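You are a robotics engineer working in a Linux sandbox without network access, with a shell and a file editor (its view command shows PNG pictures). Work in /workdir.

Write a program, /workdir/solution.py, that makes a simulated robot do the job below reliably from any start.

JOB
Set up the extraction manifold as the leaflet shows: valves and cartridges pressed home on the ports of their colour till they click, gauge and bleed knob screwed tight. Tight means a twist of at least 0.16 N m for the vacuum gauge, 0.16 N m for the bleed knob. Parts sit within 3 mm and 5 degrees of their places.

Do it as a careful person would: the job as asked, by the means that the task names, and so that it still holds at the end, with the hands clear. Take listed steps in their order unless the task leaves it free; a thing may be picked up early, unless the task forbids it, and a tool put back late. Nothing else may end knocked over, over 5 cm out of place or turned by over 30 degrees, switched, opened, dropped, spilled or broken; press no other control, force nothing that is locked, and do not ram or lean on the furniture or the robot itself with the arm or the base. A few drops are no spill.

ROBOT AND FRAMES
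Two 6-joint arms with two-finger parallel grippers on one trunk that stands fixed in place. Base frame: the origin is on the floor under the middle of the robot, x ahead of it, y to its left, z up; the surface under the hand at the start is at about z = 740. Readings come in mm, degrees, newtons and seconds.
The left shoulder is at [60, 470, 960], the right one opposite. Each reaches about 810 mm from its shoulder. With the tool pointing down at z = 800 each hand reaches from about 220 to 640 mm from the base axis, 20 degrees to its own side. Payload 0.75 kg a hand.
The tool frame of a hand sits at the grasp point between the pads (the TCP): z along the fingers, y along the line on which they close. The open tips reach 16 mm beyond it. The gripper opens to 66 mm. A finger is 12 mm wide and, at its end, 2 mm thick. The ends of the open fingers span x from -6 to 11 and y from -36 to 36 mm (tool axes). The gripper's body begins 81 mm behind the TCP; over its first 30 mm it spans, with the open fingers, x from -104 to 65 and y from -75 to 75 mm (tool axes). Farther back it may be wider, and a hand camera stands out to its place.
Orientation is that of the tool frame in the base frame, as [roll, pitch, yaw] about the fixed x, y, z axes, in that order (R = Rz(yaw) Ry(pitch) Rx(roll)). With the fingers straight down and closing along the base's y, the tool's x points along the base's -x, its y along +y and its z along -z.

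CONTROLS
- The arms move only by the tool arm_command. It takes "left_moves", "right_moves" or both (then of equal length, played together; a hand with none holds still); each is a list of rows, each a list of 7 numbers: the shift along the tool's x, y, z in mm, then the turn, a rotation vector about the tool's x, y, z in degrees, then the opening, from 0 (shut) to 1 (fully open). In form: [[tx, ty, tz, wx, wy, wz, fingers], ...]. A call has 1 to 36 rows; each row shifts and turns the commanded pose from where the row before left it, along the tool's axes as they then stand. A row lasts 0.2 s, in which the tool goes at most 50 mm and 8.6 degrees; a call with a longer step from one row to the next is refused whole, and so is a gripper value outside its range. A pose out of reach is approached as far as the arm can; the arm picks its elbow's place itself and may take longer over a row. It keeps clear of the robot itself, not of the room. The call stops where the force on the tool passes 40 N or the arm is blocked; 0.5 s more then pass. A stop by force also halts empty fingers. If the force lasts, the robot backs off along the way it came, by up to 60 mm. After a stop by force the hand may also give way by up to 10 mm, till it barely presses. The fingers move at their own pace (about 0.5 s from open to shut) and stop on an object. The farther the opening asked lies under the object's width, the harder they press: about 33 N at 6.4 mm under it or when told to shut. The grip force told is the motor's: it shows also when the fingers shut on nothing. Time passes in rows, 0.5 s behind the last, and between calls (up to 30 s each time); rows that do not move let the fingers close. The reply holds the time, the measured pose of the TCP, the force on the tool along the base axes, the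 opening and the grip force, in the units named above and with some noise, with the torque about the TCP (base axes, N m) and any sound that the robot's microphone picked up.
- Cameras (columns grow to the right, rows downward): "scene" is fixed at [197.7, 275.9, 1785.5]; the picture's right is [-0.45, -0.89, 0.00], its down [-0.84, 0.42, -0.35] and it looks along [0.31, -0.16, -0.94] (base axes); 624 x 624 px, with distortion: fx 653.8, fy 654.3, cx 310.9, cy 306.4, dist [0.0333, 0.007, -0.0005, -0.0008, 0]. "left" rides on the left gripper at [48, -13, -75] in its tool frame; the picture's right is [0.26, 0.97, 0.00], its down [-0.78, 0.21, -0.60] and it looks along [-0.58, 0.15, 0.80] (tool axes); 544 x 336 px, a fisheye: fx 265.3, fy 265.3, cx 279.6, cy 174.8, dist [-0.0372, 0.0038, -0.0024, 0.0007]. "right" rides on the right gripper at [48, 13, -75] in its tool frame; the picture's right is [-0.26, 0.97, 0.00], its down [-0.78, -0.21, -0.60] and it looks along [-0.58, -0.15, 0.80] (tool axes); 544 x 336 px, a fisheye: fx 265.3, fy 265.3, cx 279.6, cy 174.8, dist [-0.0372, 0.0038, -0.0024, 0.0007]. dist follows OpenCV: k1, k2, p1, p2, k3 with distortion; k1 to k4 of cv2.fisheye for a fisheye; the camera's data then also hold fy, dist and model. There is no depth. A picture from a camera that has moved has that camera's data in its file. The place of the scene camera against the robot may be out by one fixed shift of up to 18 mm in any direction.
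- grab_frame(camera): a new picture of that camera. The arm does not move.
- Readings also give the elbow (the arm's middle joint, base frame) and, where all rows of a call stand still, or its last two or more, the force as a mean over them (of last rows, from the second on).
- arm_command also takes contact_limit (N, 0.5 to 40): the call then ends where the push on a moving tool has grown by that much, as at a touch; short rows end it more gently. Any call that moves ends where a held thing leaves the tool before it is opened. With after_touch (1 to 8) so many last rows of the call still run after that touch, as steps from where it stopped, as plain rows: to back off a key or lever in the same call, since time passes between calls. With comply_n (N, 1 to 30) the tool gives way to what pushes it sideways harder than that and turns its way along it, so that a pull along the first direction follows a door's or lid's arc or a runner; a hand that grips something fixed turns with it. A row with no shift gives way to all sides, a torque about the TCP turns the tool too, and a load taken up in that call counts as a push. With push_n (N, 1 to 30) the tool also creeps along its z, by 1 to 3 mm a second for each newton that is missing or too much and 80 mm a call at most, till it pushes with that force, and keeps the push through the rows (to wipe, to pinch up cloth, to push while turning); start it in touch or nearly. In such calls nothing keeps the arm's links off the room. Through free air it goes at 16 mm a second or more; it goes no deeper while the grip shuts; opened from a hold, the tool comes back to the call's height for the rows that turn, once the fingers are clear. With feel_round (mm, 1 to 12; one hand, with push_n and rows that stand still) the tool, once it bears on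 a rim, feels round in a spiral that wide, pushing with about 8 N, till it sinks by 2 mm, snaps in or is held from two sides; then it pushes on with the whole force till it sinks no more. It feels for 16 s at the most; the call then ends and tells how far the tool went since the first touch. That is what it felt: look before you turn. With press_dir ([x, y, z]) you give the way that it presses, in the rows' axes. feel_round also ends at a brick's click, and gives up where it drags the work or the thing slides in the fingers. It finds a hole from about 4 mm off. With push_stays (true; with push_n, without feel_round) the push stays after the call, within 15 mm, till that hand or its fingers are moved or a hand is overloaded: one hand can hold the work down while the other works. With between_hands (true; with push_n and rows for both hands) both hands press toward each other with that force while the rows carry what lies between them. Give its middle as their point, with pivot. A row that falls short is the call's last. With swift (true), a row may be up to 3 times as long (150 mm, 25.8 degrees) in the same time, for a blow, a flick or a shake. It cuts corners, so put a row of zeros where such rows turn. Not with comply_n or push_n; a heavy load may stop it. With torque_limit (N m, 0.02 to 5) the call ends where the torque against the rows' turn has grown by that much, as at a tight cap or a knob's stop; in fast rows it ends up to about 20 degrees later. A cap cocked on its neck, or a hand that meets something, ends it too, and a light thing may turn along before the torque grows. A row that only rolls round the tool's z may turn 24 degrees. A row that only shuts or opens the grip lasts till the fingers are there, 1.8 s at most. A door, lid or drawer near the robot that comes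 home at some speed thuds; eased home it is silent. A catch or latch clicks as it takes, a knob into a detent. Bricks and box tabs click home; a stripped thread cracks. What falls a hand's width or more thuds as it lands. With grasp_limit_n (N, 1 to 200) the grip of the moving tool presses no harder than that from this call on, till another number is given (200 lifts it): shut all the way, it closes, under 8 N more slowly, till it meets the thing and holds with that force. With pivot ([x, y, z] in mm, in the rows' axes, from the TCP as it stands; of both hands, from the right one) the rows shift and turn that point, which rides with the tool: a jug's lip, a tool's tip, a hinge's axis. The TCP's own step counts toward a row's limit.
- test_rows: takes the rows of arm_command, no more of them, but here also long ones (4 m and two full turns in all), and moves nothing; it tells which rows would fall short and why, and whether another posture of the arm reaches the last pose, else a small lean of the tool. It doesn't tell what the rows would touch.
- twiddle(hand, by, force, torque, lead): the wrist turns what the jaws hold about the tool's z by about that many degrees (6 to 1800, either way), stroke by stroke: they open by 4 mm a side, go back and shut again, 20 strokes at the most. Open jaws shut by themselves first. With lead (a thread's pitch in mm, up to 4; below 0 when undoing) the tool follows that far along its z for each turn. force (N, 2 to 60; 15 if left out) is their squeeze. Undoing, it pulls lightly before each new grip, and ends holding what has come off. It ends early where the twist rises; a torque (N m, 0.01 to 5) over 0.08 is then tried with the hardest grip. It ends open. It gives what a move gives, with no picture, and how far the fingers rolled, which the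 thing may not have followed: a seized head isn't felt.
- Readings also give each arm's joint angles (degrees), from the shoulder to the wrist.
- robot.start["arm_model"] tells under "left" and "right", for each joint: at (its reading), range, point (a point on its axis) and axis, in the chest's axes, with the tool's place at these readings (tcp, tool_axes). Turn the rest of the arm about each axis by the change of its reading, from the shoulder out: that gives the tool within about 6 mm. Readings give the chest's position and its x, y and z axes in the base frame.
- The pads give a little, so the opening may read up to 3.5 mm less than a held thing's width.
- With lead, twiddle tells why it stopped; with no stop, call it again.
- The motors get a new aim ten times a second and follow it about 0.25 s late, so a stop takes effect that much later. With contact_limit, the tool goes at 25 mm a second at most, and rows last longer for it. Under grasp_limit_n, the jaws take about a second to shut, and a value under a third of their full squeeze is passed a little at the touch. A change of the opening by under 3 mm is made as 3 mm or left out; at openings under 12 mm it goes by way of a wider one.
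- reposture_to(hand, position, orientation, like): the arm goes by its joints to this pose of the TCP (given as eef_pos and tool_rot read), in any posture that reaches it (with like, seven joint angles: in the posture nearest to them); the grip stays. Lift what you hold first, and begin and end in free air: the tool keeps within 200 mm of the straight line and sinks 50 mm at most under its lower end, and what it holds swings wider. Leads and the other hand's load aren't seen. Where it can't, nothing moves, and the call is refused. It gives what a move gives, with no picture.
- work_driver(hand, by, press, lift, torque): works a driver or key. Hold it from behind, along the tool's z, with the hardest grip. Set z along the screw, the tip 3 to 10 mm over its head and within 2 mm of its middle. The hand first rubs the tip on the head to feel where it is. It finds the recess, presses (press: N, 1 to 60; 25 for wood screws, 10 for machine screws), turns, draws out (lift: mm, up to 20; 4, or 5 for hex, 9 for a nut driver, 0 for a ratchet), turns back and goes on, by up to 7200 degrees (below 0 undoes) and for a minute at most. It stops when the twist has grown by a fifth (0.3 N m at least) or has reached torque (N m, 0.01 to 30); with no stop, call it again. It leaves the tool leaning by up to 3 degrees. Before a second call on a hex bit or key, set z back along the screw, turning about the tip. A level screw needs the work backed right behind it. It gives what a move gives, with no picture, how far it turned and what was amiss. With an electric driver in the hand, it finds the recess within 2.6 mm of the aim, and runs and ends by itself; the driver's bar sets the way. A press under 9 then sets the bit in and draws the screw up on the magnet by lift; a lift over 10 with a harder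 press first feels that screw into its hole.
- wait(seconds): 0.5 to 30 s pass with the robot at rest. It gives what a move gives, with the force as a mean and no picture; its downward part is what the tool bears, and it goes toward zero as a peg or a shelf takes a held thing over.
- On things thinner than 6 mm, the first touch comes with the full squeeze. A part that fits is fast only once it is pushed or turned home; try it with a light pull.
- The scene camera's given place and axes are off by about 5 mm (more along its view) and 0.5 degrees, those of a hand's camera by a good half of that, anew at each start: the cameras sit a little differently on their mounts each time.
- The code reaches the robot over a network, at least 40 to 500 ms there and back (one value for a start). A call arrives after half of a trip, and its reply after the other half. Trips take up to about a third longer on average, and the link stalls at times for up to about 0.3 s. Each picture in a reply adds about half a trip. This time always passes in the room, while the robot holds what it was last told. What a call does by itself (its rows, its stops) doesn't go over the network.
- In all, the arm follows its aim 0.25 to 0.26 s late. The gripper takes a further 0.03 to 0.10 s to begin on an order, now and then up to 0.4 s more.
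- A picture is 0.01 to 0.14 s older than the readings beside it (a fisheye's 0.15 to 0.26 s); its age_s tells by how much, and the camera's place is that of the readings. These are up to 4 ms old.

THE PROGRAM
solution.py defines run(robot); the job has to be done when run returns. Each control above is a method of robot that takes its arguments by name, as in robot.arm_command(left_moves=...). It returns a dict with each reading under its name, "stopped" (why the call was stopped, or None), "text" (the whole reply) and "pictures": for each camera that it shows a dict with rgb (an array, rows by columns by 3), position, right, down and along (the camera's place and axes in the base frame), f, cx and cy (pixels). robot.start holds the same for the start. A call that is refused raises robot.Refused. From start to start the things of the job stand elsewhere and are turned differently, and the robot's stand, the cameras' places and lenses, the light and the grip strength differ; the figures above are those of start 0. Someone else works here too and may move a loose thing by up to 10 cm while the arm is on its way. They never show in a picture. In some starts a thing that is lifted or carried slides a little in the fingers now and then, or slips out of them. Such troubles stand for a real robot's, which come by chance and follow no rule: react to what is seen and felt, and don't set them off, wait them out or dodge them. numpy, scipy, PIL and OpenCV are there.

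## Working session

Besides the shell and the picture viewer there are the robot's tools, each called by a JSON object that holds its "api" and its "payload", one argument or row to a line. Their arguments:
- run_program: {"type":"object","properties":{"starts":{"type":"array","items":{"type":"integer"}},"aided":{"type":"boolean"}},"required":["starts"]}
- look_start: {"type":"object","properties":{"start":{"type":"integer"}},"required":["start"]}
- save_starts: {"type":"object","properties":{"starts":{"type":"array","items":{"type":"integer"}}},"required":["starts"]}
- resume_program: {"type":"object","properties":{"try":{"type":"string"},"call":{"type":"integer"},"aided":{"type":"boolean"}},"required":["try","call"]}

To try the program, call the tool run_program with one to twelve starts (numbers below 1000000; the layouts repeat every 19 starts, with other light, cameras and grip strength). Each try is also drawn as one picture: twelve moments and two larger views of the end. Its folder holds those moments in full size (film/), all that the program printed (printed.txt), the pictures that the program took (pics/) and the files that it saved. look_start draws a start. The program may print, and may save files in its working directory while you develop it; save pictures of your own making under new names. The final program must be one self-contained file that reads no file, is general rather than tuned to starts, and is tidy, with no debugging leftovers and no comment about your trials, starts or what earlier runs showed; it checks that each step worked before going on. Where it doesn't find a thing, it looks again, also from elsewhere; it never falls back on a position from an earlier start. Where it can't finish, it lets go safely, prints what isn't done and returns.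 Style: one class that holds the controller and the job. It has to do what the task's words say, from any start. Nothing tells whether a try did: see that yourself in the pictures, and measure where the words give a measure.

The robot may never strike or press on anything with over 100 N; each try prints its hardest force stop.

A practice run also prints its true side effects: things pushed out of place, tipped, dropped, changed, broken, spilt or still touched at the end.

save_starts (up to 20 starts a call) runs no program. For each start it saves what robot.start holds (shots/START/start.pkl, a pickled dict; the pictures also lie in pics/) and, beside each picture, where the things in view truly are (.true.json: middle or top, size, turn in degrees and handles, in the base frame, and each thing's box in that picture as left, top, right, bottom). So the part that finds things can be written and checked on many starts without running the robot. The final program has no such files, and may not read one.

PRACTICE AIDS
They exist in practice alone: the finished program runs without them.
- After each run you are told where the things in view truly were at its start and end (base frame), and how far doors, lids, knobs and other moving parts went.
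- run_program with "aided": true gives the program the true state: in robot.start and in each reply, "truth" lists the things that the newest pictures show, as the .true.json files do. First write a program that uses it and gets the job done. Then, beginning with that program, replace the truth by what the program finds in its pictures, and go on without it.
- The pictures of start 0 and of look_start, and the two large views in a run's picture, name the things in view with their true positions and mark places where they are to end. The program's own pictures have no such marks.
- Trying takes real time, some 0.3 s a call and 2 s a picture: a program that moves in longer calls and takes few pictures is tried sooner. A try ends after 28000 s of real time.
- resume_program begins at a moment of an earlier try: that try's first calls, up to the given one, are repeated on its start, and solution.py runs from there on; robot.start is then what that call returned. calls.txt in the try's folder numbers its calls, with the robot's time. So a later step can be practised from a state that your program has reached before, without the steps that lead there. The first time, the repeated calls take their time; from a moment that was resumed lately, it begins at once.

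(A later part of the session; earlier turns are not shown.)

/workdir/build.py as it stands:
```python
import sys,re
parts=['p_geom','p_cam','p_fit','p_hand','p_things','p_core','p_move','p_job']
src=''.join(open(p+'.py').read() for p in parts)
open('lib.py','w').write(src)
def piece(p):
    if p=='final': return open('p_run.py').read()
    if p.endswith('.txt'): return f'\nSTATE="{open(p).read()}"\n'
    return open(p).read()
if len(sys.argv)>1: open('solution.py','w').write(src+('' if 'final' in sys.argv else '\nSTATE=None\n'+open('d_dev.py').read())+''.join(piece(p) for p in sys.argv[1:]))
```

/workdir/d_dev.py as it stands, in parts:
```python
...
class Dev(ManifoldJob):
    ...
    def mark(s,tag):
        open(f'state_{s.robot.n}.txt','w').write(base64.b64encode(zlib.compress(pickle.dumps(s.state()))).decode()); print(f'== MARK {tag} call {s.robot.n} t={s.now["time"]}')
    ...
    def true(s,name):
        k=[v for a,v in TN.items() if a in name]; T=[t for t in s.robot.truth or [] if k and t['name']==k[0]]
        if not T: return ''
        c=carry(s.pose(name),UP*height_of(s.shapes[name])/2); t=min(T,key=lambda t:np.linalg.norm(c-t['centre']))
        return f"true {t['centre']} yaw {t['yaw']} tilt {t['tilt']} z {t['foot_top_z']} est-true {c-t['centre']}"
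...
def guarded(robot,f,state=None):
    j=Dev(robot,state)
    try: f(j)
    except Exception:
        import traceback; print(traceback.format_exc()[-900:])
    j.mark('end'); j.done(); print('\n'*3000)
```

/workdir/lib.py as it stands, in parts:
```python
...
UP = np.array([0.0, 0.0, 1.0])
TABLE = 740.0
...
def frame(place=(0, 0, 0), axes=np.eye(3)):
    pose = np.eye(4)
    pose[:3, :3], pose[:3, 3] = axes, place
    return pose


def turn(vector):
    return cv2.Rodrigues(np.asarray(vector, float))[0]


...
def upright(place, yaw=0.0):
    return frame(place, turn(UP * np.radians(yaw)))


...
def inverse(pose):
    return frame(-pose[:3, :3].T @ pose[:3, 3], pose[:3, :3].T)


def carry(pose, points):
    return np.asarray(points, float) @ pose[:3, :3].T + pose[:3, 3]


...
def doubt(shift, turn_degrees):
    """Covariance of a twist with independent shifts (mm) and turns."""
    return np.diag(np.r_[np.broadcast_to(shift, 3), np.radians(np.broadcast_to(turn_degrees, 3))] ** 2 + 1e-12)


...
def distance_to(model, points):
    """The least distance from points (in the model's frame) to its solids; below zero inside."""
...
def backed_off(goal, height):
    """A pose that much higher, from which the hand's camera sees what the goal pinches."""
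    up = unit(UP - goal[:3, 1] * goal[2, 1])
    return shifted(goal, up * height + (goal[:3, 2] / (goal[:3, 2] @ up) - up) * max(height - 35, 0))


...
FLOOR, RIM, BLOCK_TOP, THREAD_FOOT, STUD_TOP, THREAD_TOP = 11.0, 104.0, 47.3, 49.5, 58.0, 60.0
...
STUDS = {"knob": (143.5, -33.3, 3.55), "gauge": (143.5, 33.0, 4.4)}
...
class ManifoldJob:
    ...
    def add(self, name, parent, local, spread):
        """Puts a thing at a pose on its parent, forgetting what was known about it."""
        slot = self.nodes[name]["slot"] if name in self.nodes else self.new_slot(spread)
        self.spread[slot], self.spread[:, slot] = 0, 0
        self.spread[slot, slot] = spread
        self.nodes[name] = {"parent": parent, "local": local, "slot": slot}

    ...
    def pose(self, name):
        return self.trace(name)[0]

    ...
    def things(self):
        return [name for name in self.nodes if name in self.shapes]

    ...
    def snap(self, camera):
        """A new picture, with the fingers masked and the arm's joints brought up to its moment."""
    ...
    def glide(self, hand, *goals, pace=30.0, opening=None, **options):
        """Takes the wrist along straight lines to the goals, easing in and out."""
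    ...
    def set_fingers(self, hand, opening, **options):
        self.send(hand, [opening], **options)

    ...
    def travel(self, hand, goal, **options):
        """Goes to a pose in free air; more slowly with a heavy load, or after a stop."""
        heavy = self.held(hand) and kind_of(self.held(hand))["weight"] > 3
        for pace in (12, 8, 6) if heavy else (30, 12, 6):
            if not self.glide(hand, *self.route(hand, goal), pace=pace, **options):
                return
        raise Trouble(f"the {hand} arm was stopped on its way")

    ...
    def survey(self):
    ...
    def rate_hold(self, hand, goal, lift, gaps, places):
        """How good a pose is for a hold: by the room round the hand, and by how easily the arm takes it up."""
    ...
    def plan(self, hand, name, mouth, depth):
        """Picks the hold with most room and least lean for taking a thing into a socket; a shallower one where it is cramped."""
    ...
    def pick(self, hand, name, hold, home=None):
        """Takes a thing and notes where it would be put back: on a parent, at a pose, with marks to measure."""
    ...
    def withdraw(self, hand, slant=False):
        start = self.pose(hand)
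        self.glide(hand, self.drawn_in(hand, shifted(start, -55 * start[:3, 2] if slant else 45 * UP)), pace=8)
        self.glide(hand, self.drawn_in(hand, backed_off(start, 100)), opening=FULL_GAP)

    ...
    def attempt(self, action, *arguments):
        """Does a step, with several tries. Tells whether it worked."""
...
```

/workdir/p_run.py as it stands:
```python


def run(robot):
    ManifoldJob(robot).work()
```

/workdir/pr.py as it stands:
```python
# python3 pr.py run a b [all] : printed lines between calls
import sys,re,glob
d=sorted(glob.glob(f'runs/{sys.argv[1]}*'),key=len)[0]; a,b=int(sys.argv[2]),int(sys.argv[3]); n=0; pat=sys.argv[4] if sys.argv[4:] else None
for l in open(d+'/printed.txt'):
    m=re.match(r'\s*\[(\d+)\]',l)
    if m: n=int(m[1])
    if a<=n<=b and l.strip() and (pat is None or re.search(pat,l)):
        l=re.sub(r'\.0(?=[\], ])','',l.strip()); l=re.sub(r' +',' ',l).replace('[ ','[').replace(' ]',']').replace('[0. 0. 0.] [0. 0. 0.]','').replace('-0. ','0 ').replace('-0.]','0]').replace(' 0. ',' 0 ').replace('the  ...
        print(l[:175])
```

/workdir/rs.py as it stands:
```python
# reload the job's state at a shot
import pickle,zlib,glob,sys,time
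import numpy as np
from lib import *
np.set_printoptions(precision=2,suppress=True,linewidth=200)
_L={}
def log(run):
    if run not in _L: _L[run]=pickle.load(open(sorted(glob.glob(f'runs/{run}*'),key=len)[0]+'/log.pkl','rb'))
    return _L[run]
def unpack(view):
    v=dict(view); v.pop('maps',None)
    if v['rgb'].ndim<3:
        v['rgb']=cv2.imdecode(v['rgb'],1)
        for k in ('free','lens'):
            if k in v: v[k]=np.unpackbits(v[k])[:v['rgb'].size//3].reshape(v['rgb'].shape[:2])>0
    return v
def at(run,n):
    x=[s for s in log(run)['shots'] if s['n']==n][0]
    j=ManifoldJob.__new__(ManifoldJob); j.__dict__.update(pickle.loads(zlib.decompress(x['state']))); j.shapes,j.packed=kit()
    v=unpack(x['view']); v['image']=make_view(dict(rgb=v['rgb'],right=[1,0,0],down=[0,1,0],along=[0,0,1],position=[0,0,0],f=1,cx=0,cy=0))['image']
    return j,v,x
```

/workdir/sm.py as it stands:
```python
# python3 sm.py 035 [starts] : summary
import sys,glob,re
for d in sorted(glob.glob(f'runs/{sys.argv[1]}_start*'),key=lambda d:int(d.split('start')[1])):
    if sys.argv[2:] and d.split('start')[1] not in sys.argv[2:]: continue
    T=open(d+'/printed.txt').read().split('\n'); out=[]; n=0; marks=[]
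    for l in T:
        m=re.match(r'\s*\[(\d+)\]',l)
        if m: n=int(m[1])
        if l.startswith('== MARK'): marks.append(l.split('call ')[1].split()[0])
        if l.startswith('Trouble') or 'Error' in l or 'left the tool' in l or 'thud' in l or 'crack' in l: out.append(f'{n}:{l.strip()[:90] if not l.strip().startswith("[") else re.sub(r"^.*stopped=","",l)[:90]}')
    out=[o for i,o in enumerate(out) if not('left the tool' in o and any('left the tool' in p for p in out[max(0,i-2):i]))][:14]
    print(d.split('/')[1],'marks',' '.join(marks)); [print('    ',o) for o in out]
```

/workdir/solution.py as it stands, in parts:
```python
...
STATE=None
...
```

{"api": "run_program", "payload": {
  "starts": [0,2,4,7,8,10,13,15],
  "aided": true
}}

```text
start 0: the program ran to its end; ended at 199 s after 69 calls; force stops 0; side effects: none; picture: runs/039_start0/film.png
truly, at the start (base frame, mm): vial rack middle [391.0, 325.0, 781.0], turned -103.0 degrees; amber vial middle [555.0, 358.0, 782.0], turned -115.0 degrees; amber vial middle [536.0, 317.0, 782.0], turned -115.0 degrees; amber vial middle [517.0, 275.0, 782.0], turned -115.0 degrees; amber vial middle [497.0, 233.0, 782.0], turned -115.0 degrees; manifold lid middle [739.0, 365.0, 760.0], turned -97.0 degrees; flow valve middle [463.0, -269.0, 764.0], turned -110.0 degrees; flow valve middle [495.0, -183.0, 764.0], turned -110.0 degrees; flow valve middle [447.0, -312.0, 764.0], turned -110.0 degrees; flow valve middle [479.0, -226.0, 764.0], turned -110.0 degrees; extraction cartridge middle [526.0, -243.0, 786.0], turned -110.0 degrees; extraction cartridge middle [494.0, -329.0, 787.0], turned -110.0 degrees; extraction cartridge middle [542.0, -200.0, 786.0], turned -110.0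 degrees; extraction cartridge middle [510.0, -286.0, 787.0], turned -110.0 degrees; vacuum gauge middle [613.0, -227.0, 757.0], turned -79.0 degrees; bleed knob middle [661.0, -311.0, 750.0], turned -106.0 degrees
truly, at the end (base frame, mm): vial rack middle [391.0, 325.0, 781.0], turned -103.0 degrees; amber vial middle [555.0, 358.0, 782.0], turned -115.0 degrees; amber vial middle [536.0, 317.0, 782.0], turned -115.0 degrees; amber vial middle [517.0, 275.0, 782.0], turned -115.0 degrees; amber vial middle [497.0, 233.0, 782.0], turned -115.0 degrees; manifold lid middle [739.0, 365.0, 760.0], turned -97.0 degrees; flow valve middle [463.0, -269.0, 764.0], turned -110.0 degrees; flow valve middle [495.0, -183.0, 764.0], turned -110.0 degrees; flow valve middle [447.0, -312.0, 765.0], turned -110.0 degrees; flow valve middle [479.0, -225.0, 764.0], turned -111.0 degrees; extraction cartridge middle [487.0, -251.0, 767.0], turned -98.0 degrees; extraction cartridge middle [494.0, -329.0, 787.0], turned -110.0 degrees; extraction cartridge middle [542.0, -200.0, 786.0], turned -110.0 degrees; extraction cartridge middle [510.0, -286.0, 787.0], turned -110.0 degrees; vacuum gauge middle [586.0, -245.0, 757.0], turned -78.0 degrees; bleed knob middle [661.0, -311.0, 750.0], turned -106.0 degrees

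start 2: the program ran to its end; ended at 185 s after 69 calls; force stops 0; side effects: none; picture: runs/039_start2/film.png
truly, at the start (base frame, mm): vial rack middle [387.0, 349.0, 781.0], turned -70.0 degrees; amber vial middle [500.0, 450.0, 782.0], turned -73.0 degrees; amber vial middle [513.0, 406.0, 782.0], turned -73.0 degrees; amber vial middle [527.0, 362.0, 782.0], turned -73.0 degrees; amber vial middle [540.0, 318.0, 782.0], turned -73.0 degrees; manifold lid middle [757.0, 340.0, 760.0], turned -67.0 degrees; flow valve middle [413.0, -241.0, 764.0], turned -75.0 degrees; flow valve middle [390.0, -153.0, 764.0], turned -75.0 degrees; flow valve middle [425.0, -286.0, 764.0], turned -75.0 degrees; flow valve middle [402.0, -197.0, 764.0], turned -75.0 degrees; extraction cartridge middle [450.0, -184.0, 786.0], turned -75.0 degrees; extraction cartridge middle [473.0, -273.0, 786.0], turned -75.0 degrees; extraction cartridge middle [438.0, -140.0, 786.0], turned -75.0 degrees; extraction cartridge middle [462.0, -229.0, 786.0], turned -75.0 degrees; vacuum gauge middle [575.0, -218.0, 757.0], turned -96.0 degrees; bleed knob middle [655.0, -328.0, 750.0], turned -54.0 degrees
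truly, at the end (base frame, mm): vial rack middle [387.0, 349.0, 781.0], turned -70.0 degrees; amber vial middle [500.0, 450.0, 782.0], turned -73.0 degrees; amber vial middle [513.0, 406.0, 782.0], turned -73.0 degrees; amber vial middle [527.0, 362.0, 782.0], turned -73.0 degrees; amber vial middle [540.0, 318.0, 782.0], turned -73.0 degrees; manifold lid middle [757.0, 340.0, 760.0], turned -67.0 degrees; flow valve middle [413.0, -241.0, 764.0], turned -75.0 degrees; flow valve middle [390.0, -153.0, 764.0], turned -75.0 degrees; flow valve middle [425.0, -286.0, 764.0], turned -75.0 degrees; flow valve middle [402.0, -197.0, 764.0], turned -75.0 degrees; extraction cartridge middle [450.0, -184.0, 786.0], turned -75.0 degrees; extraction cartridge middle [473.0, -273.0, 786.0], turned -75.0 degrees; extraction cartridge middle [438.0, -140.0, 786.0], turned -75.0 degrees; extraction cartridge middle [462.0, -229.0, 786.0], turned -75.0 degrees; vacuum gauge middle [550.0, -225.0, 757.0], turned -97.0 degrees; bleed knob middle [655.0, -328.0, 750.0], turned -54.0 degrees

start 4: the program ran to its end; ended at 177 s after 69 calls; force stops 0; side effects: none; picture: runs/039_start4/film.png
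truly, at the start (base frame, mm): vial rack middle [415.0, 297.0, 781.0], turned -126.0 degrees; amber vial middle [572.0, 456.0, 782.0], turned -90.0 degrees; amber vial middle [572.0, 410.0, 782.0], turned -90.0 degrees; amber vial middle [572.0, 364.0, 782.0], turned -90.0 degrees; amber vial middle [571.0, 318.0, 782.0], turned -90.0 degrees; manifold lid middle [708.0, 345.0, 760.0], turned -95.0 degrees; flow valve middle [448.0, -264.0, 764.0], turned -115.0 degrees; flow valve middle [487.0, -181.0, 764.0], turned -115.0 degrees; flow valve middle [428.0, -306.0, 764.0], turned -115.0 degrees; flow valve middle [467.0, -223.0, 764.0], turned -115.0 degrees; extraction cartridge middle [513.0, -244.0, 786.0], turned -115.0 degrees; extraction cartridge middle [474.0, -327.0, 787.0], turned -115.0 degrees; extraction cartridge middle [532.0, -202.0, 786.0], turned -115.0 degrees; extraction cartridge middle [493.0, -286.0, 787.0], turned -115.0 degrees; vacuum gauge middle [664.0, -216.0, 757.0], turned -114.0 degrees; bleed knob middle [626.0, -304.0, 750.0], turned -65.0 degrees
truly, at the end (base frame, mm): vial rack middle [415.0, 297.0, 781.0], turned -126.0 degrees; amber vial middle [572.0, 456.0, 782.0], turned -90.0 degrees; amber vial middle [572.0, 410.0, 782.0], turned -90.0 degrees; amber vial middle [572.0, 364.0, 782.0], turned -90.0 degrees; amber vial middle [571.0, 318.0, 782.0], turned -90.0 degrees; manifold lid middle [708.0, 345.0, 760.0], turned -95.0 degrees; flow valve middle [448.0, -264.0, 764.0], turned -115.0 degrees; flow valve middle [487.0, -181.0, 764.0], turned -115.0 degrees; flow valve middle [428.0, -306.0, 764.0], turned -115.0 degrees; flow valve middle [467.0, -223.0, 764.0], turned -115.0 degrees; extraction cartridge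 middle [513.0, -244.0, 786.0], turned -115.0 degrees; extraction cartridge middle [474.0, -327.0, 787.0], turned -115.0 degrees; extraction cartridge middle [532.0, -202.0, 786.0], turned -115.0 degrees; extraction cartridge middle [493.0, -286.0, 787.0], turned -115.0 degrees; vacuum gauge middle [665.0, -239.0, 757.0], turned -108.0 degrees; bleed knob middle [626.0, -304.0, 750.0], turned -65.0 degrees

start 7: the program ran to its end; ended at 189 s after 66 calls; force stops 0; side effects: none; picture: runs/039_start7/film.png
truly, at the start (base frame, mm): vial rack middle [470.0, 310.0, 781.0], turned -63.0 degrees; amber vial middle [596.0, 415.0, 782.0], turned -91.0 degrees; amber vial middle [594.0, 369.0, 782.0], turned -91.0 degrees; amber vial middle [593.0, 323.0, 782.0], turned -91.0 degrees; amber vial middle [592.0, 277.0, 782.0], turned -91.0 degrees; manifold lid middle [706.0, 376.0, 760.0], turned -79.0 degrees; flow valve middle [389.0, -248.0, 764.0], turned -113.0 degrees; flow valve middle [425.0, -163.0, 764.0], turned -113.0 degrees; flow valve middle [372.0, -291.0, 764.0], turned -113.0 degrees; flow valve middle [407.0, -206.0, 764.0], turned -113.0 degrees; extraction cartridge middle [453.0, -225.0, 786.0], turned -113.0 degrees; extraction cartridge middle [418.0, -310.0, 786.0], turned -113.0 degrees; extraction cartridge middle [471.0, -183.0, 786.0], turned -113.0 degrees; extraction cartridge middle [435.0, -268.0, 786.0], turned -113.0 degrees; vacuum gauge middle [546.0, -196.0, 757.0], turned -120.0 degrees; bleed knob middle [619.0, -340.0, 750.0], turned -119.0 degrees
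truly, at the end (base frame, mm): vial rack middle [470.0, 310.0, 781.0], turned -63.0 degrees; amber vial middle [596.0, 415.0, 782.0], turned -91.0 degrees; amber vial middle [594.0, 369.0, 782.0], turned -91.0 degrees; amber vial middle [593.0, 323.0, 782.0], turned -91.0 degrees; amber vial middle [592.0, 277.0, 782.0], turned -91.0 degrees; manifold lid middle [706.0, 376.0, 760.0], turned -79.0 degrees; flow valve middle [385.0, -245.0, 764.0], turned -111.0 degrees; flow valve middle [419.0, -160.0, 764.0], turned -112.0 degrees; flow valve middle [368.0, -288.0, 764.0], turned -111.0 degrees; flow valve middle [402.0, -202.0, 764.0], turned -111.0 degrees; extraction cartridge middle [638.0, -887.0, 749.0], turned -108.0 degrees; extraction cartridge middle [403.0, -305.0, 787.0], turned -101.0 degrees; extraction cartridge middle [476.0, -12.0, 749.0], turned -1.0 degrees; extraction cartridge middle [421.0, -262.0, 788.0], turned -111.0 degrees; vacuum gauge middle [558.0, -214.0, 757.0], turned -111.0 degrees; bleed knob middle [619.0, -340.0, 750.0], turned -119.0 degrees

start 8: the program ran to its end; ended at 183 s after 68 calls; force stops 0; side effects: none; picture: runs/039_start8/film.png
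truly, at the start (base frame, mm): vial rack middle [491.0, 376.0, 781.0], turned -76.0 degrees; amber vial middle [605.0, 411.0, 782.0], turned -94.0 degrees; amber vial middle [602.0, 365.0, 782.0], turned -94.0 degrees; amber vial middle [599.0, 319.0, 782.0], turned -94.0 degrees; amber vial middle [596.0, 273.0, 782.0], turned -94.0 degrees; manifold lid middle [755.0, 334.0, 760.0], turned -94.0 degrees; flow valve middle [441.0, -300.0, 765.0], turned -66.0 degrees; flow valve middle [403.0, -217.0, 764.0], turned -66.0 degrees; flow valve middle [460.0, -342.0, 765.0], turned -66.0 degrees; flow valve middle [422.0, -259.0, 764.0], turned -66.0 degrees; extraction cartridge middle [467.0, -238.0, 786.0], turned -66.0 degrees; extraction cartridge middle [505.0, -322.0, 787.0], turned -66.0 degrees; extraction cartridge middle [448.0, -196.0, 786.0], turned -66.0 degrees; extraction cartridge middle [486.0, -280.0, 786.0], turned -66.0 degrees; vacuum gauge middle [598.0, -237.0, 757.0], turned -98.0 degrees; bleed knob middle [582.0, -331.0, 750.0], turned -69.0 degrees
truly, at the end (base frame, mm): vial rack middle [491.0, 376.0, 781.0], turned -76.0 degrees; amber vial middle [605.0, 411.0, 782.0], turned -94.0 degrees; amber vial middle [602.0, 365.0, 782.0], turned -94.0 degrees; amber vial middle [599.0, 319.0, 782.0], turned -94.0 degrees; amber vial middle [596.0, 273.0, 782.0], turned -94.0 degrees; manifold lid middle [755.0, 334.0, 760.0], turned -94.0 degrees; flow valve middle [441.0, -300.0, 765.0], turned -66.0 degrees; flow valve middle [403.0, -217.0, 764.0], turned -66.0 degrees; flow valve middle [460.0, -342.0, 765.0], turned -66.0 degrees; flow valve middle [422.0, -259.0, 764.0], turned -66.0 degrees; extraction cartridge middle [467.0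, -238.0, 786.0], turned -66.0 degrees; extraction cartridge middle [505.0, -322.0, 787.0], turned -66.0 degrees; extraction cartridge middle [448.0, -196.0, 786.0], turned -66.0 degrees; extraction cartridge middle [486.0, -280.0, 786.0], turned -66.0 degrees; vacuum gauge middle [610.0, -256.0, 757.0], turned -95.0 degrees; bleed knob middle [582.0, -331.0, 750.0], turned -69.0 degrees

start 10: the program ran to its end; ended at 178 s after 68 calls; force stops 0; side effects: none; picture: runs/039_start10/film.png
truly, at the start (base frame, mm): vial rack middle [414.0, 263.0, 781.0], turned -89.0 degrees; amber vial middle [578.0, 453.0, 782.0], turned -77.0 degrees; amber vial middle [588.0, 409.0, 782.0], turned -77.0 degrees; amber vial middle [599.0, 364.0, 782.0], turned -77.0 degrees; amber vial middle [609.0, 319.0, 782.0], turned -77.0 degrees; manifold lid middle [721.0, 366.0, 760.0], turned -96.0 degrees; flow valve middle [408.0, -257.0, 764.0], turned -122.0 degrees; flow valve middle [457.0, -180.0, 764.0], turned -122.0 degrees; flow valve middle [383.0, -296.0, 764.0], turned -122.0 degrees; flow valve middle [432.0, -218.0, 764.0], turned -122.0 degrees; extraction cartridge middle [475.0, -245.0, 786.0], turned -122.0 degrees; extraction cartridge middle [425.0, -323.0, 787.0], turned -122.0 degrees; extraction cartridge middle [499.0, -206.0, 786.0], turned -122.0 degrees; extraction cartridge middle [450.0, -284.0, 787.0], turned -122.0 degrees; vacuum gauge middle [592.0, -191.0, 757.0], turned -115.0 degrees; bleed knob middle [729.0, -299.0, 750.0], turned -113.0 degrees
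truly, at the end (base frame, mm): vial rack middle [414.0, 263.0, 781.0], turned -89.0 degrees; amber vial middle [578.0, 453.0, 782.0], turned -77.0 degrees; amber vial middle [588.0, 409.0, 782.0], turned -77.0 degrees; amber vial middle [599.0, 364.0, 782.0], turned -77.0 degrees; amber vial middle [609.0, 319.0, 782.0], turned -77.0 degrees; manifold lid middle [721.0, 366.0, 760.0], turned -96.0 degrees; flow valve middle [408.0, -257.0, 764.0], turned -122.0 degrees; flow valve middle [457.0, -180.0, 764.0], turned -122.0 degrees; flow valve middle [383.0, -296.0, 764.0], turned -122.0 degrees; flow valve middle [432.0, -218.0, 764.0], turned -122.0 degrees; extraction cartridge middle [475.0, -245.0, 786.0], turned -122.0 degrees; extraction cartridge middle [425.0, -323.0, 787.0], turned -122.0 degrees; extraction cartridge middle [499.0, -206.0, 786.0], turned -122.0 degrees; extraction cartridge middle [450.0, -284.0, 787.0], turned -122.0 degrees; vacuum gauge middle [578.0, -171.0, 757.0], turned -114.0 degrees; bleed knob middle [729.0, -299.0, 750.0], turned -113.0 degrees

start 13: the program ran to its end; ended at 185 s after 65 calls; force stops 0; side effects: none; picture: runs/039_start13/film.png
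truly, at the start (base frame, mm): vial rack middle [420.0, 325.0, 781.0], turned -91.0 degrees; amber vial middle [543.0, 419.0, 782.0], turned -106.0 degrees; amber vial middle [530.0, 374.0, 782.0], turned -106.0 degrees; amber vial middle [517.0, 330.0, 782.0], turned -106.0 degrees; amber vial middle [504.0, 286.0, 782.0], turned -106.0 degrees; manifold lid middle [718.0, 353.0, 760.0], turned -104.0 degrees; flow valve middle [478.0, -260.0, 764.0], turned -69.0 degrees; flow valve middle [445.0, -175.0, 764.0], turned -69.0 degrees; flow valve middle [495.0, -303.0, 764.0], turned -69.0 degrees; flow valve middle [462.0, -218.0, 764.0], turned -69.0 degrees; extraction cartridge middle [508.0, -200.0, 786.0], turned -69.0 degrees; extraction cartridge middle [541.0, -285.0, 786.0], turned -69.0 degrees; extraction cartridge middle [492.0, -157.0, 786.0], turned -69.0 degrees; extraction cartridge middle [525.0, -242.0, 786.0], turned -69.0 degrees; vacuum gauge middle [649.0, -231.0, 757.0], turned -69.0 degrees; bleed knob middle [617.0, -292.0, 750.0], turned -107.0 degrees
truly, at the end (base frame, mm): vial rack middle [420.0, 325.0, 781.0], turned -91.0 degrees; amber vial middle [543.0, 419.0, 782.0], turned -106.0 degrees; amber vial middle [530.0, 374.0, 782.0], turned -106.0 degrees; amber vial middle [517.0, 330.0, 782.0], turned -106.0 degrees; amber vial middle [504.0, 286.0, 782.0], turned -106.0 degrees; manifold lid middle [718.0, 353.0, 760.0], turned -104.0 degrees; flow valve middle [478.0, -260.0, 764.0], turned -69.0 degrees; flow valve middle [445.0, -175.0, 764.0], turned -69.0 degrees; flow valve middle [495.0, -303.0, 764.0], turned -69.0 degrees; flow valve middle [462.0, -218.0, 764.0], turned -69.0 degrees; extraction cartridge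 middle [508.0, -200.0, 786.0], turned -69.0 degrees; extraction cartridge middle [541.0, -285.0, 786.0], turned -69.0 degrees; extraction cartridge middle [492.0, -157.0, 786.0], turned -69.0 degrees; extraction cartridge middle [525.0, -242.0, 786.0], turned -69.0 degrees; vacuum gauge middle [656.0, -257.0, 757.0], turned -60.0 degrees; bleed knob middle [617.0, -292.0, 750.0], turned -107.0 degrees

start 15: the program ran to its end; ended at 189 s after 72 calls; force stops 0; side effects: none; picture: runs/039_start15/film.png
truly, at the start (base frame, mm): vial rack middle [408.0, 285.0, 781.0], turned -93.0 degrees; amber vial middle [608.0, 411.0, 782.0], turned -92.0 degrees; amber vial middle [606.0, 365.0, 782.0], turned -92.0 degrees; amber vial middle [605.0, 319.0, 782.0], turned -92.0 degrees; amber vial middle [603.0, 273.0, 782.0], turned -92.0 degrees; manifold lid middle [742.0, 355.0, 760.0], turned -69.0 degrees; flow valve middle [354.0, -172.0, 764.0], turned -109.0 degrees; flow valve middle [384.0, -84.0, 764.0], turned -109.0 degrees; flow valve middle [340.0, -215.0, 764.0], turned -109.0 degrees; flow valve middle [369.0, -128.0, 764.0], turned -109.0 degrees; extraction cartridge middle [416.0, -144.0, 786.0], turned -109.0 degrees; extraction cartridge middle [387.0, -231.0, 786.0], turned -109.0 degrees; extraction cartridge middle [431.0, -100.0, 786.0], turned -109.0 degrees; extraction cartridge middle [402.0, -188.0, 786.0], turned -109.0 degrees; vacuum gauge middle [581.0, -171.0, 757.0], turned -121.0 degrees; bleed knob middle [506.0, -266.0, 750.0], turned -74.0 degrees
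truly, at the end (base frame, mm): vial rack middle [408.0, 285.0, 781.0], turned -93.0 degrees; amber vial middle [608.0, 411.0, 782.0], turned -92.0 degrees; amber vial middle [606.0, 365.0, 782.0], turned -92.0 degrees; amber vial middle [605.0, 319.0, 782.0], turned -92.0 degrees; amber vial middle [603.0, 273.0, 782.0], turned -92.0 degrees; manifold lid middle [742.0, 355.0, 760.0], turned -69.0 degrees; flow valve middle [354.0, -172.0, 764.0], turned -109.0 degrees; flow valve middle [384.0, -84.0, 764.0], turned -109.0 degrees; flow valve middle [340.0, -215.0, 764.0], turned -109.0 degrees; flow valve middle [369.0, -128.0, 764.0], turned -109.0 degrees; extraction cartridge middle [416.0, -144.0, 786.0], turned -109.0 degrees; extraction cartridge middle [387.0, -231.0, 786.0], turned -109.0 degrees; extraction cartridge middle [431.0, -100.0, 786.0], turned -109.0 degrees; extraction cartridge middle [402.0, -188.0, 786.0], turned -109.0 degrees; vacuum gauge middle [566.0, -189.0, 757.0], turned -121.0 degrees; bleed knob middle [506.0, -266.0, 750.0], turned -74.0 degrees
```

```bash
cd /workdir && python3 sm.py 039; cat > t68.py <<'EOF'
# when did things of a kind move
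import rs,sys,numpy as np
L=rs.log(sys.argv[1]); prev=None
for n,k,kw,r in L['calls']:
    t=np.array([t['centre'] for t in r.get('truth') or [] if sys.argv[2] in t['name']])
    if len(t):
        if prev is not None:
            d=[np.linalg.norm(prev-p,axis=1).min() for p in t]
            if max(d)>2.5: print(n,k,[(p.tolist(),round(x)) for p,x in zip(t,d) if x>2.5],r.get('right_eef_pos'),r.get('right_tool_rot'),r.get('right_finger_gap'))
        prev=t
EOF
for s in 0 7; do python3 t68.py 039_start$s cartridge; python3 pr.py 039_start$s 0 70 'plan|push|MARK|RESULT' | cut -c1-230; done
```

```text
039_start0 marks 13 21 57 69
     29:Trouble: the gauge is not where it was.
039_start2 marks 13 21 57 69
     29:Trouble: the gauge is not where it was.
039_start4 marks 13 22 57 69
     30:Trouble: the gauge is not where it was.
039_start7 marks 14 22 54 66
     20:None ['heard: thud, thud, thud']
     30:Trouble: the gauge is not where it was.
039_start8 marks 13 21 56 68
     29:Trouble: the gauge is not where it was.
039_start10 marks 14 22 56 68
     30:Trouble: the gauge is not where it was.
039_start13 marks 13 21 53 65
     29:Trouble: the gauge is not where it was.
039_start15 marks 13 21 60 72
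     29:Trouble: the gauge is not where it was.
18 arm_command [([487.0, -251.0, 767.0], 44)] [606.7, -227.5, 781.2] [-179.2, 29.9, -154.7] 0.0
== MARK surveyed call 13 t=24.2
push toward 209.1154181274932 radial 24.684553554619058
== MARK pushed call 21 t=81.0
plan gauge {'at': 23, 'higher': 10, 'width': 44, 'weight': 0.6, 'lean': 28, 'spare': 9, 'hover': 14, 'entry': 4.5, 'push': 5, 'from': 70.2, 'to': 45, 'ease': 6.1, 'score': 10.
plan gauge {'at': 33, 'higher': 10, 'width': 44, 'weight': 0.6, 'lean': 36, 'spare': 6, 'hover': 14, 'entry': 4.5, 'push': 5, 'from': 85, 'to': 40, 'ease': 4.1, 'score': 5.2}
RESULT True true [584, -244, 778] yaw -78 tilt 0 z [761, 794] e-t [-1.7 8.9 -0.3]
== MARK fetched call 57 t=162.5
== MARK end call 69 t=198.7
19 arm_command [([480.0, -254.0, 769.0], 43), ([417.0, -310.0, 789.0], 3), ([459.0, -177.0, 791.0], 14), ([434.0, -268.0, 789.0], 3)] [541.7, -199.5, 779.5] [-178.6, 29.2, -148.2] 0.0
20 arm_command [([638.0, -887.0, 749.0], 619), ([403.0, -305.0, 787.0], 15), ([476.0, -12.0, 749.0], 171), ([421.0, -262.0, 788.0], 14)] [542.7, -201.0, 869.8] [-178.5, 29.0, -148.6] 0.0
29 arm_command [([417.0, -233.0, 749.0], 49)] [534.0, -225.5, 867.6] [178.5, 27.1, -110.6] 65.9
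== MARK surveyed call 14 t=24.5
push toward 280.47463538547436 radial 30.792622894572094
== MARK pushed call 22 t=80.4
plan gauge {'at': 23, 'higher': 10, 'width': 44, 'weight': 0.6, 'lean': 28, 'spare': 9, 'hover': 14, 'entry': 4.5, 'push': 5, 'from': 70.5, 'to': 45, 'ease': 6.2, 'score': 10.
plan gauge {'at': 23, 'higher': 10, 'width': 44, 'weight': 0.6, 'lean': 28, 'spare': 9, 'hover': 14, 'entry': 4.5, 'push': 5, 'from': 40, 'to': 45, 'ease': 6.8, 'score': 10.9}
RESULT True true [558, -216, 774] yaw -112 tilt 0 z [757, 790] e-t [-0.2 7.9 -0.5]
== MARK fetched call 54 t=152.6
== MARK end call 66 t=188.6
```

```bash
cd /workdir && cat > x21.py <<'EOF'
def job(j):
    j.survey(); j.mark('surveyed')
    h='right'; p=j.pose('gauge')[:3,3]; rng=np.random.default_rng(int(abs(p[0]*1000)))
    places={o:j.pose(o) for o in j.things() if o!='gauge'}
    hold=j.plan(h,'gauge',frame(p),0); j.pick(h,'gauge',hold); back=inverse(j.nodes['gauge']['local'])
    th=rng.uniform(0,360)
    for _ in range(3000):
        q=np.array([rng.uniform(520,700),rng.uniform(-330,-120),TABLE+6]); d=upright((0,0,0),th+rng.uniform(-20,20))[:3,0]
        g=frame(q,turn(np.cross(UP,d)*np.radians(33)))@upright((0,0,0),rng.uniform(-180,180))@back
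        if j.rate_hold(h,g,20,(44,60),places)>2 and min(distance_to(j.shapes[o],carry(inverse(P),[q+15*d])) for o,P in places.items())>45: break
    else: print('NO POSE'); return
    print('tilt toward',th,q)
    j.travel(h,backed_off(g,60)); j.glide(h,g,pace=6); j.set_fingers(h,60); j.add('gauge',None,frame(q+[30,30,-6]),doubt([5,5,.3],[.1,.1,4])); j.withdraw(h)
    j.snap('scene'); print(j.true('gauge')); j.mark('pushed')
    ok=j.attempt(j.fetch,h,'gauge','tank',np.append(STUDS['gauge'][:2],THREAD_TOP),4.5); print('RESULT',ok,j.true('gauge')); j.mark('fetched')
def run(robot): guarded(robot,job,STATE)
EOF
python3 build.py x21.py
```

```text
(no output)
```

{"api": "run_program", "payload": {
  "starts": [2,4,8,10,13,15,16],
  "aided": true
}}

```text
start 2: the program ran to its end; ended at 168 s after 63 calls; force stops 0; side effects: none; picture: runs/040_start2/film.png
truly, at the start (base frame, mm): vial rack middle [387.0, 349.0, 781.0], turned -70.0 degrees; amber vial middle [500.0, 450.0, 782.0], turned -73.0 degrees; amber vial middle [513.0, 406.0, 782.0], turned -73.0 degrees; amber vial middle [527.0, 362.0, 782.0], turned -73.0 degrees; amber vial middle [540.0, 318.0, 782.0], turned -73.0 degrees; manifold lid middle [757.0, 340.0, 760.0], turned -67.0 degrees; flow valve middle [413.0, -241.0, 764.0], turned -75.0 degrees; flow valve middle [390.0, -153.0, 764.0], turned -75.0 degrees; flow valve middle [425.0, -286.0, 764.0], turned -75.0 degrees; flow valve middle [402.0, -197.0, 764.0], turned -75.0 degrees; extraction cartridge middle [450.0, -184.0, 786.0], turned -75.0 degrees; extraction cartridge middle [473.0, -273.0, 786.0], turned -75.0 degrees; extraction cartridge middle [438.0, -140.0, 786.0], turned -75.0 degrees; extraction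 cartridge middle [462.0, -229.0, 786.0], turned -75.0 degrees; vacuum gauge middle [575.0, -218.0, 757.0], turned -96.0 degrees; bleed knob middle [655.0, -328.0, 750.0], turned -54.0 degrees
truly, at the end (base frame, mm): vial rack middle [387.0, 349.0, 781.0], turned -70.0 degrees; amber vial middle [500.0, 450.0, 782.0], turned -73.0 degrees; amber vial middle [513.0, 406.0, 782.0], turned -73.0 degrees; amber vial middle [527.0, 362.0, 782.0], turned -73.0 degrees; amber vial middle [540.0, 318.0, 782.0], turned -73.0 degrees; manifold lid middle [757.0, 340.0, 760.0], turned -67.0 degrees; flow valve middle [413.0, -241.0, 764.0], turned -75.0 degrees; flow valve middle [390.0, -153.0, 764.0], turned -75.0 degrees; flow valve middle [425.0, -286.0, 764.0], turned -75.0 degrees; flow valve middle [402.0, -197.0, 764.0], turned -75.0 degrees; extraction cartridge middle [450.0, -184.0, 786.0], turned -75.0 degrees; extraction cartridge middle [473.0, -273.0, 786.0], turned -75.0 degrees; extraction cartridge middle [438.0, -140.0, 786.0], turned -75.0 degrees; extraction cartridge middle [462.0, -229.0, 786.0], turned -75.0 degrees; vacuum gauge middle [611.0, -214.0, 758.0], turned -117.0 degrees; bleed knob middle [655.0, -328.0, 750.0], turned -54.0 degrees

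start 4: the program ran to its end; ended at 128 s after 46 calls; force stops 0; side effects: none; picture: runs/040_start4/film.png
truly, at the start (base frame, mm): vial rack middle [415.0, 297.0, 781.0], turned -126.0 degrees; amber vial middle [572.0, 456.0, 782.0], turned -90.0 degrees; amber vial middle [572.0, 410.0, 782.0], turned -90.0 degrees; amber vial middle [572.0, 364.0, 782.0], turned -90.0 degrees; amber vial middle [571.0, 318.0, 782.0], turned -90.0 degrees; manifold lid middle [708.0, 345.0, 760.0], turned -95.0 degrees; flow valve middle [448.0, -264.0, 764.0], turned -115.0 degrees; flow valve middle [487.0, -181.0, 764.0], turned -115.0 degrees; flow valve middle [428.0, -306.0, 764.0], turned -115.0 degrees; flow valve middle [467.0, -223.0, 764.0], turned -115.0 degrees; extraction cartridge middle [513.0, -244.0, 786.0], turned -115.0 degrees; extraction cartridge middle [474.0, -327.0, 787.0], turned -115.0 degrees; extraction cartridge middle [532.0, -202.0, 786.0], turned -115.0 degrees; extraction cartridge middle [493.0, -286.0, 787.0], turned -115.0 degrees; vacuum gauge middle [664.0, -216.0, 757.0], turned -114.0 degrees; bleed knob middle [626.0, -304.0, 750.0], turned -65.0 degrees
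truly, at the end (base frame, mm): vial rack middle [415.0, 297.0, 781.0], turned -126.0 degrees; amber vial middle [572.0, 456.0, 782.0], turned -90.0 degrees; amber vial middle [572.0, 410.0, 782.0], turned -90.0 degrees; amber vial middle [572.0, 364.0, 782.0], turned -90.0 degrees; amber vial middle [571.0, 318.0, 782.0], turned -90.0 degrees; manifold lid middle [708.0, 345.0, 760.0], turned -95.0 degrees; flow valve middle [448.0, -264.0, 764.0], turned -115.0 degrees; flow valve middle [487.0, -181.0, 764.0], turned -115.0 degrees; flow valve middle [428.0, -306.0, 764.0], turned -115.0 degrees; flow valve middle [467.0, -223.0, 764.0], turned -115.0 degrees; extraction cartridge middle [513.0, -244.0, 786.0], turned -115.0 degrees; extraction cartridge middle [474.0, -327.0, 787.0], turned -115.0 degrees; extraction cartridge middle [532.0, -202.0, 786.0], turned -115.0 degrees; extraction cartridge middle [493.0, -286.0, 787.0], turned -115.0 degrees; vacuum gauge middle [657.0, -267.0, 762.0], turned 165.0 degrees; bleed knob middle [626.0, -304.0, 750.0], turned -65.0 degrees

start 8: the program ran to its end; ended at 192 s after 67 calls; force stops 0; side effects: none; picture: runs/040_start8/film.png
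truly, at the start (base frame, mm): vial rack middle [491.0, 376.0, 781.0], turned -76.0 degrees; amber vial middle [605.0, 411.0, 782.0], turned -94.0 degrees; amber vial middle [602.0, 365.0, 782.0], turned -94.0 degrees; amber vial middle [599.0, 319.0, 782.0], turned -94.0 degrees; amber vial middle [596.0, 273.0, 782.0], turned -94.0 degrees; manifold lid middle [755.0, 334.0, 760.0], turned -94.0 degrees; flow valve middle [441.0, -300.0, 765.0], turned -66.0 degrees; flow valve middle [403.0, -217.0, 764.0], turned -66.0 degrees; flow valve middle [460.0, -342.0, 765.0], turned -66.0 degrees; flow valve middle [422.0, -259.0, 764.0], turned -66.0 degrees; extraction cartridge middle [467.0, -238.0, 786.0], turned -66.0 degrees; extraction cartridge middle [505.0, -322.0, 787.0], turned -66.0 degrees; extraction cartridge middle [448.0, -196.0, 786.0], turned -66.0 degrees; extraction cartridge middle [486.0, -280.0, 786.0], turned -66.0 degrees; vacuum gauge middle [598.0, -237.0, 757.0], turned -98.0 degrees; bleed knob middle [582.0, -331.0, 750.0], turned -69.0 degrees
truly, at the end (base frame, mm): vial rack middle [491.0, 376.0, 781.0], turned -76.0 degrees; amber vial middle [605.0, 411.0, 782.0], turned -94.0 degrees; amber vial middle [602.0, 365.0, 782.0], turned -94.0 degrees; amber vial middle [599.0, 319.0, 782.0], turned -94.0 degrees; amber vial middle [596.0, 273.0, 782.0], turned -94.0 degrees; manifold lid middle [755.0, 334.0, 760.0], turned -94.0 degrees; flow valve middle [441.0, -300.0, 765.0], turned -66.0 degrees; flow valve middle [403.0, -217.0, 764.0], turned -66.0 degrees; flow valve middle [460.0, -342.0, 765.0], turned -66.0 degrees; flow valve middle [422.0, -259.0, 764.0], turned -66.0 degrees; extraction cartridge middle [467.0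, -238.0, 786.0], turned -66.0 degrees; extraction cartridge middle [505.0, -322.0, 787.0], turned -66.0 degrees; extraction cartridge middle [448.0, -196.0, 786.0], turned -66.0 degrees; extraction cartridge middle [486.0, -280.0, 786.0], turned -66.0 degrees; vacuum gauge middle [677.0, -181.0, 758.0], turned -125.0 degrees; bleed knob middle [582.0, -331.0, 750.0], turned -69.0 degrees

start 10: the program ran to its end; ended at 210 s after 90 calls; force stops 0; side effects: sp gauge is still touched; picture: runs/040_start10/film.png
truly, at the start (base frame, mm): vial rack middle [414.0, 263.0, 781.0], turned -89.0 degrees; amber vial middle [578.0, 453.0, 782.0], turned -77.0 degrees; amber vial middle [588.0, 409.0, 782.0], turned -77.0 degrees; amber vial middle [599.0, 364.0, 782.0], turned -77.0 degrees; amber vial middle [609.0, 319.0, 782.0], turned -77.0 degrees; manifold lid middle [721.0, 366.0, 760.0], turned -96.0 degrees; flow valve middle [408.0, -257.0, 764.0], turned -122.0 degrees; flow valve middle [457.0, -180.0, 764.0], turned -122.0 degrees; flow valve middle [383.0, -296.0, 764.0], turned -122.0 degrees; flow valve middle [432.0, -218.0, 764.0], turned -122.0 degrees; extraction cartridge middle [475.0, -245.0, 786.0], turned -122.0 degrees; extraction cartridge middle [425.0, -323.0, 787.0], turned -122.0 degrees; extraction cartridge middle [499.0, -206.0, 786.0], turned -122.0 degrees; extraction cartridge middle [450.0, -284.0, 787.0], turned -122.0 degrees; vacuum gauge middle [592.0, -191.0, 757.0], turned -115.0 degrees; bleed knob middle [729.0, -299.0, 750.0], turned -113.0 degrees
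truly, at the end (base frame, mm): vial rack middle [414.0, 263.0, 781.0], turned -89.0 degrees; amber vial middle [578.0, 453.0, 782.0], turned -77.0 degrees; amber vial middle [588.0, 409.0, 782.0], turned -77.0 degrees; amber vial middle [599.0, 364.0, 782.0], turned -77.0 degrees; amber vial middle [609.0, 319.0, 782.0], turned -77.0 degrees; manifold lid middle [721.0, 366.0, 760.0], turned -96.0 degrees; flow valve middle [408.0, -257.0, 764.0], turned -122.0 degrees; flow valve middle [457.0, -180.0, 764.0], turned -122.0 degrees; flow valve middle [383.0, -296.0, 764.0], turned -122.0 degrees; flow valve middle [432.0, -218.0, 764.0], turned -122.0 degrees; extraction cartridge middle [475.0, -245.0, 786.0], turned -122.0 degrees; extraction cartridge middle [425.0, -323.0, 787.0], turned -122.0 degrees; extraction cartridge middle [499.0, -206.0, 786.0], turned -122.0 degrees; extraction cartridge middle [450.0, -284.0, 787.0], turned -122.0 degrees; vacuum gauge middle [588.0, -307.0, 773.0], turned -123.0 degrees; bleed knob middle [729.0, -299.0, 750.0], turned -113.0 degrees

start 13: the program ran to its end; ended at 239 s after 94 calls; force stops 0; side effects: sp gauge is still touched; picture: runs/040_start13/film.png
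truly, at the start (base frame, mm): vial rack middle [420.0, 325.0, 781.0], turned -91.0 degrees; amber vial middle [543.0, 419.0, 782.0], turned -106.0 degrees; amber vial middle [530.0, 374.0, 782.0], turned -106.0 degrees; amber vial middle [517.0, 330.0, 782.0], turned -106.0 degrees; amber vial middle [504.0, 286.0, 782.0], turned -106.0 degrees; manifold lid middle [718.0, 353.0, 760.0], turned -104.0 degrees; flow valve middle [478.0, -260.0, 764.0], turned -69.0 degrees; flow valve middle [445.0, -175.0, 764.0], turned -69.0 degrees; flow valve middle [495.0, -303.0, 764.0], turned -69.0 degrees; flow valve middle [462.0, -218.0, 764.0], turned -69.0 degrees; extraction cartridge middle [508.0, -200.0, 786.0], turned -69.0 degrees; extraction cartridge middle [541.0, -285.0, 786.0], turned -69.0 degrees; extraction cartridge middle [492.0, -157.0, 786.0], turned -69.0 degrees; extraction cartridge middle [525.0, -242.0, 786.0], turned -69.0 degrees; vacuum gauge middle [649.0, -231.0, 757.0], turned -69.0 degrees; bleed knob middle [617.0, -292.0, 750.0], turned -107.0 degrees
truly, at the end (base frame, mm): vial rack middle [420.0, 325.0, 781.0], turned -91.0 degrees; amber vial middle [543.0, 419.0, 782.0], turned -106.0 degrees; amber vial middle [530.0, 374.0, 782.0], turned -106.0 degrees; amber vial middle [517.0, 330.0, 782.0], turned -106.0 degrees; amber vial middle [504.0, 286.0, 782.0], turned -106.0 degrees; manifold lid middle [718.0, 353.0, 760.0], turned -104.0 degrees; flow valve middle [478.0, -260.0, 764.0], turned -69.0 degrees; flow valve middle [445.0, -175.0, 764.0], turned -69.0 degrees; flow valve middle [495.0, -303.0, 764.0], turned -69.0 degrees; flow valve middle [462.0, -218.0, 764.0], turned -69.0 degrees; extraction cartridge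 middle [508.0, -200.0, 786.0], turned -69.0 degrees; extraction cartridge middle [541.0, -285.0, 786.0], turned -69.0 degrees; extraction cartridge middle [492.0, -157.0, 786.0], turned -69.0 degrees; extraction cartridge middle [525.0, -242.0, 786.0], turned -69.0 degrees; vacuum gauge middle [377.0, -304.0, 774.0], turned -69.0 degrees; bleed knob middle [617.0, -292.0, 750.0], turned -107.0 degrees

start 15: the program ran to its end; ended at 84 s after 29 calls; force stops 0; side effects: none; picture: runs/040_start15/film.png
truly, at the start (base frame, mm): vial rack middle [408.0, 285.0, 781.0], turned -93.0 degrees; amber vial middle [608.0, 411.0, 782.0], turned -92.0 degrees; amber vial middle [606.0, 365.0, 782.0], turned -92.0 degrees; amber vial middle [605.0, 319.0, 782.0], turned -92.0 degrees; amber vial middle [603.0, 273.0, 782.0], turned -92.0 degrees; manifold lid middle [742.0, 355.0, 760.0], turned -69.0 degrees; flow valve middle [354.0, -172.0, 764.0], turned -109.0 degrees; flow valve middle [384.0, -84.0, 764.0], turned -109.0 degrees; flow valve middle [340.0, -215.0, 764.0], turned -109.0 degrees; flow valve middle [369.0, -128.0, 764.0], turned -109.0 degrees; extraction cartridge middle [416.0, -144.0, 786.0], turned -109.0 degrees; extraction cartridge middle [387.0, -231.0, 786.0], turned -109.0 degrees; extraction cartridge middle [431.0, -100.0, 786.0], turned -109.0 degrees; extraction cartridge middle [402.0, -188.0, 786.0], turned -109.0 degrees; vacuum gauge middle [581.0, -171.0, 757.0], turned -121.0 degrees; bleed knob middle [506.0, -266.0, 750.0], turned -74.0 degrees
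truly, at the end (base frame, mm): vial rack middle [408.0, 285.0, 781.0], turned -93.0 degrees; amber vial middle [608.0, 411.0, 782.0], turned -92.0 degrees; amber vial middle [606.0, 365.0, 782.0], turned -92.0 degrees; amber vial middle [605.0, 319.0, 782.0], turned -92.0 degrees; amber vial middle [603.0, 273.0, 782.0], turned -92.0 degrees; manifold lid middle [742.0, 355.0, 760.0], turned -69.0 degrees; flow valve middle [354.0, -172.0, 764.0], turned -109.0 degrees; flow valve middle [384.0, -84.0, 764.0], turned -109.0 degrees; flow valve middle [340.0, -215.0, 764.0], turned -109.0 degrees; flow valve middle [369.0, -128.0, 764.0], turned -109.0 degrees; extraction cartridge middle [416.0, -144.0, 786.0], turned -109.0 degrees; extraction cartridge middle [387.0, -231.0, 786.0], turned -109.0 degrees; extraction cartridge middle [431.0, -100.0, 786.0], turned -109.0 degrees; extraction cartridge middle [402.0, -188.0, 786.0], turned -109.0 degrees; vacuum gauge middle [591.0, -253.0, 756.0], turned 141.0 degrees; bleed knob middle [506.0, -266.0, 750.0], turned -74.0 degrees

start 16: the program ran to its end; ended at 217 s after 93 calls; force stops 0; side effects: sp gauge is still touched; picture: runs/040_start16/film.png
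truly, at the start (base frame, mm): vial rack middle [405.0, 221.0, 781.0], turned -105.0 degrees; amber vial middle [573.0, 462.0, 782.0], turned -98.0 degrees; amber vial middle [567.0, 416.0, 782.0], turned -98.0 degrees; amber vial middle [561.0, 371.0, 782.0], turned -98.0 degrees; amber vial middle [555.0, 325.0, 782.0], turned -98.0 degrees; manifold lid middle [724.0, 373.0, 760.0], turned -90.0 degrees; flow valve middle [384.0, -235.0, 764.0], turned -121.0 degrees; flow valve middle [430.0, -155.0, 764.0], turned -121.0 degrees; flow valve middle [360.0, -274.0, 764.0], turned -121.0 degrees; flow valve middle [407.0, -195.0, 764.0], turned -121.0 degrees; extraction cartridge middle [450.0, -221.0, 786.0], turned -121.0 degrees; extraction cartridge middle [403.0, -300.0, 786.0], turned -121.0 degrees; extraction cartridge middle [473.0, -181.0, 786.0], turned -121.0 degrees; extraction cartridge middle [427.0, -260.0, 786.0], turned -121.0 degrees; vacuum gauge middle [592.0, -219.0, 757.0], turned -123.0 degrees; bleed knob middle [678.0, -296.0, 750.0], turned -93.0 degrees
truly, at the end (base frame, mm): vial rack middle [405.0, 221.0, 781.0], turned -105.0 degrees; amber vial middle [573.0, 462.0, 782.0], turned -98.0 degrees; amber vial middle [567.0, 416.0, 782.0], turned -98.0 degrees; amber vial middle [561.0, 371.0, 782.0], turned -98.0 degrees; amber vial middle [555.0, 325.0, 782.0], turned -98.0 degrees; manifold lid middle [724.0, 373.0, 760.0], turned -90.0 degrees; flow valve middle [384.0, -235.0, 764.0], turned -121.0 degrees; flow valve middle [430.0, -155.0, 764.0], turned -121.0 degrees; flow valve middle [360.0, -274.0, 764.0], turned -121.0 degrees; flow valve middle [407.0, -195.0, 764.0], turned -121.0 degrees; extraction cartridge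 middle [450.0, -221.0, 786.0], turned -121.0 degrees; extraction cartridge middle [403.0, -300.0, 786.0], turned -121.0 degrees; extraction cartridge middle [473.0, -181.0, 786.0], turned -121.0 degrees; extraction cartridge middle [427.0, -260.0, 786.0], turned -121.0 degrees; vacuum gauge middle [542.0, -297.0, 773.0], turned 54.0 degrees; bleed knob middle [678.0, -296.0, 750.0], turned -93.0 degrees
```

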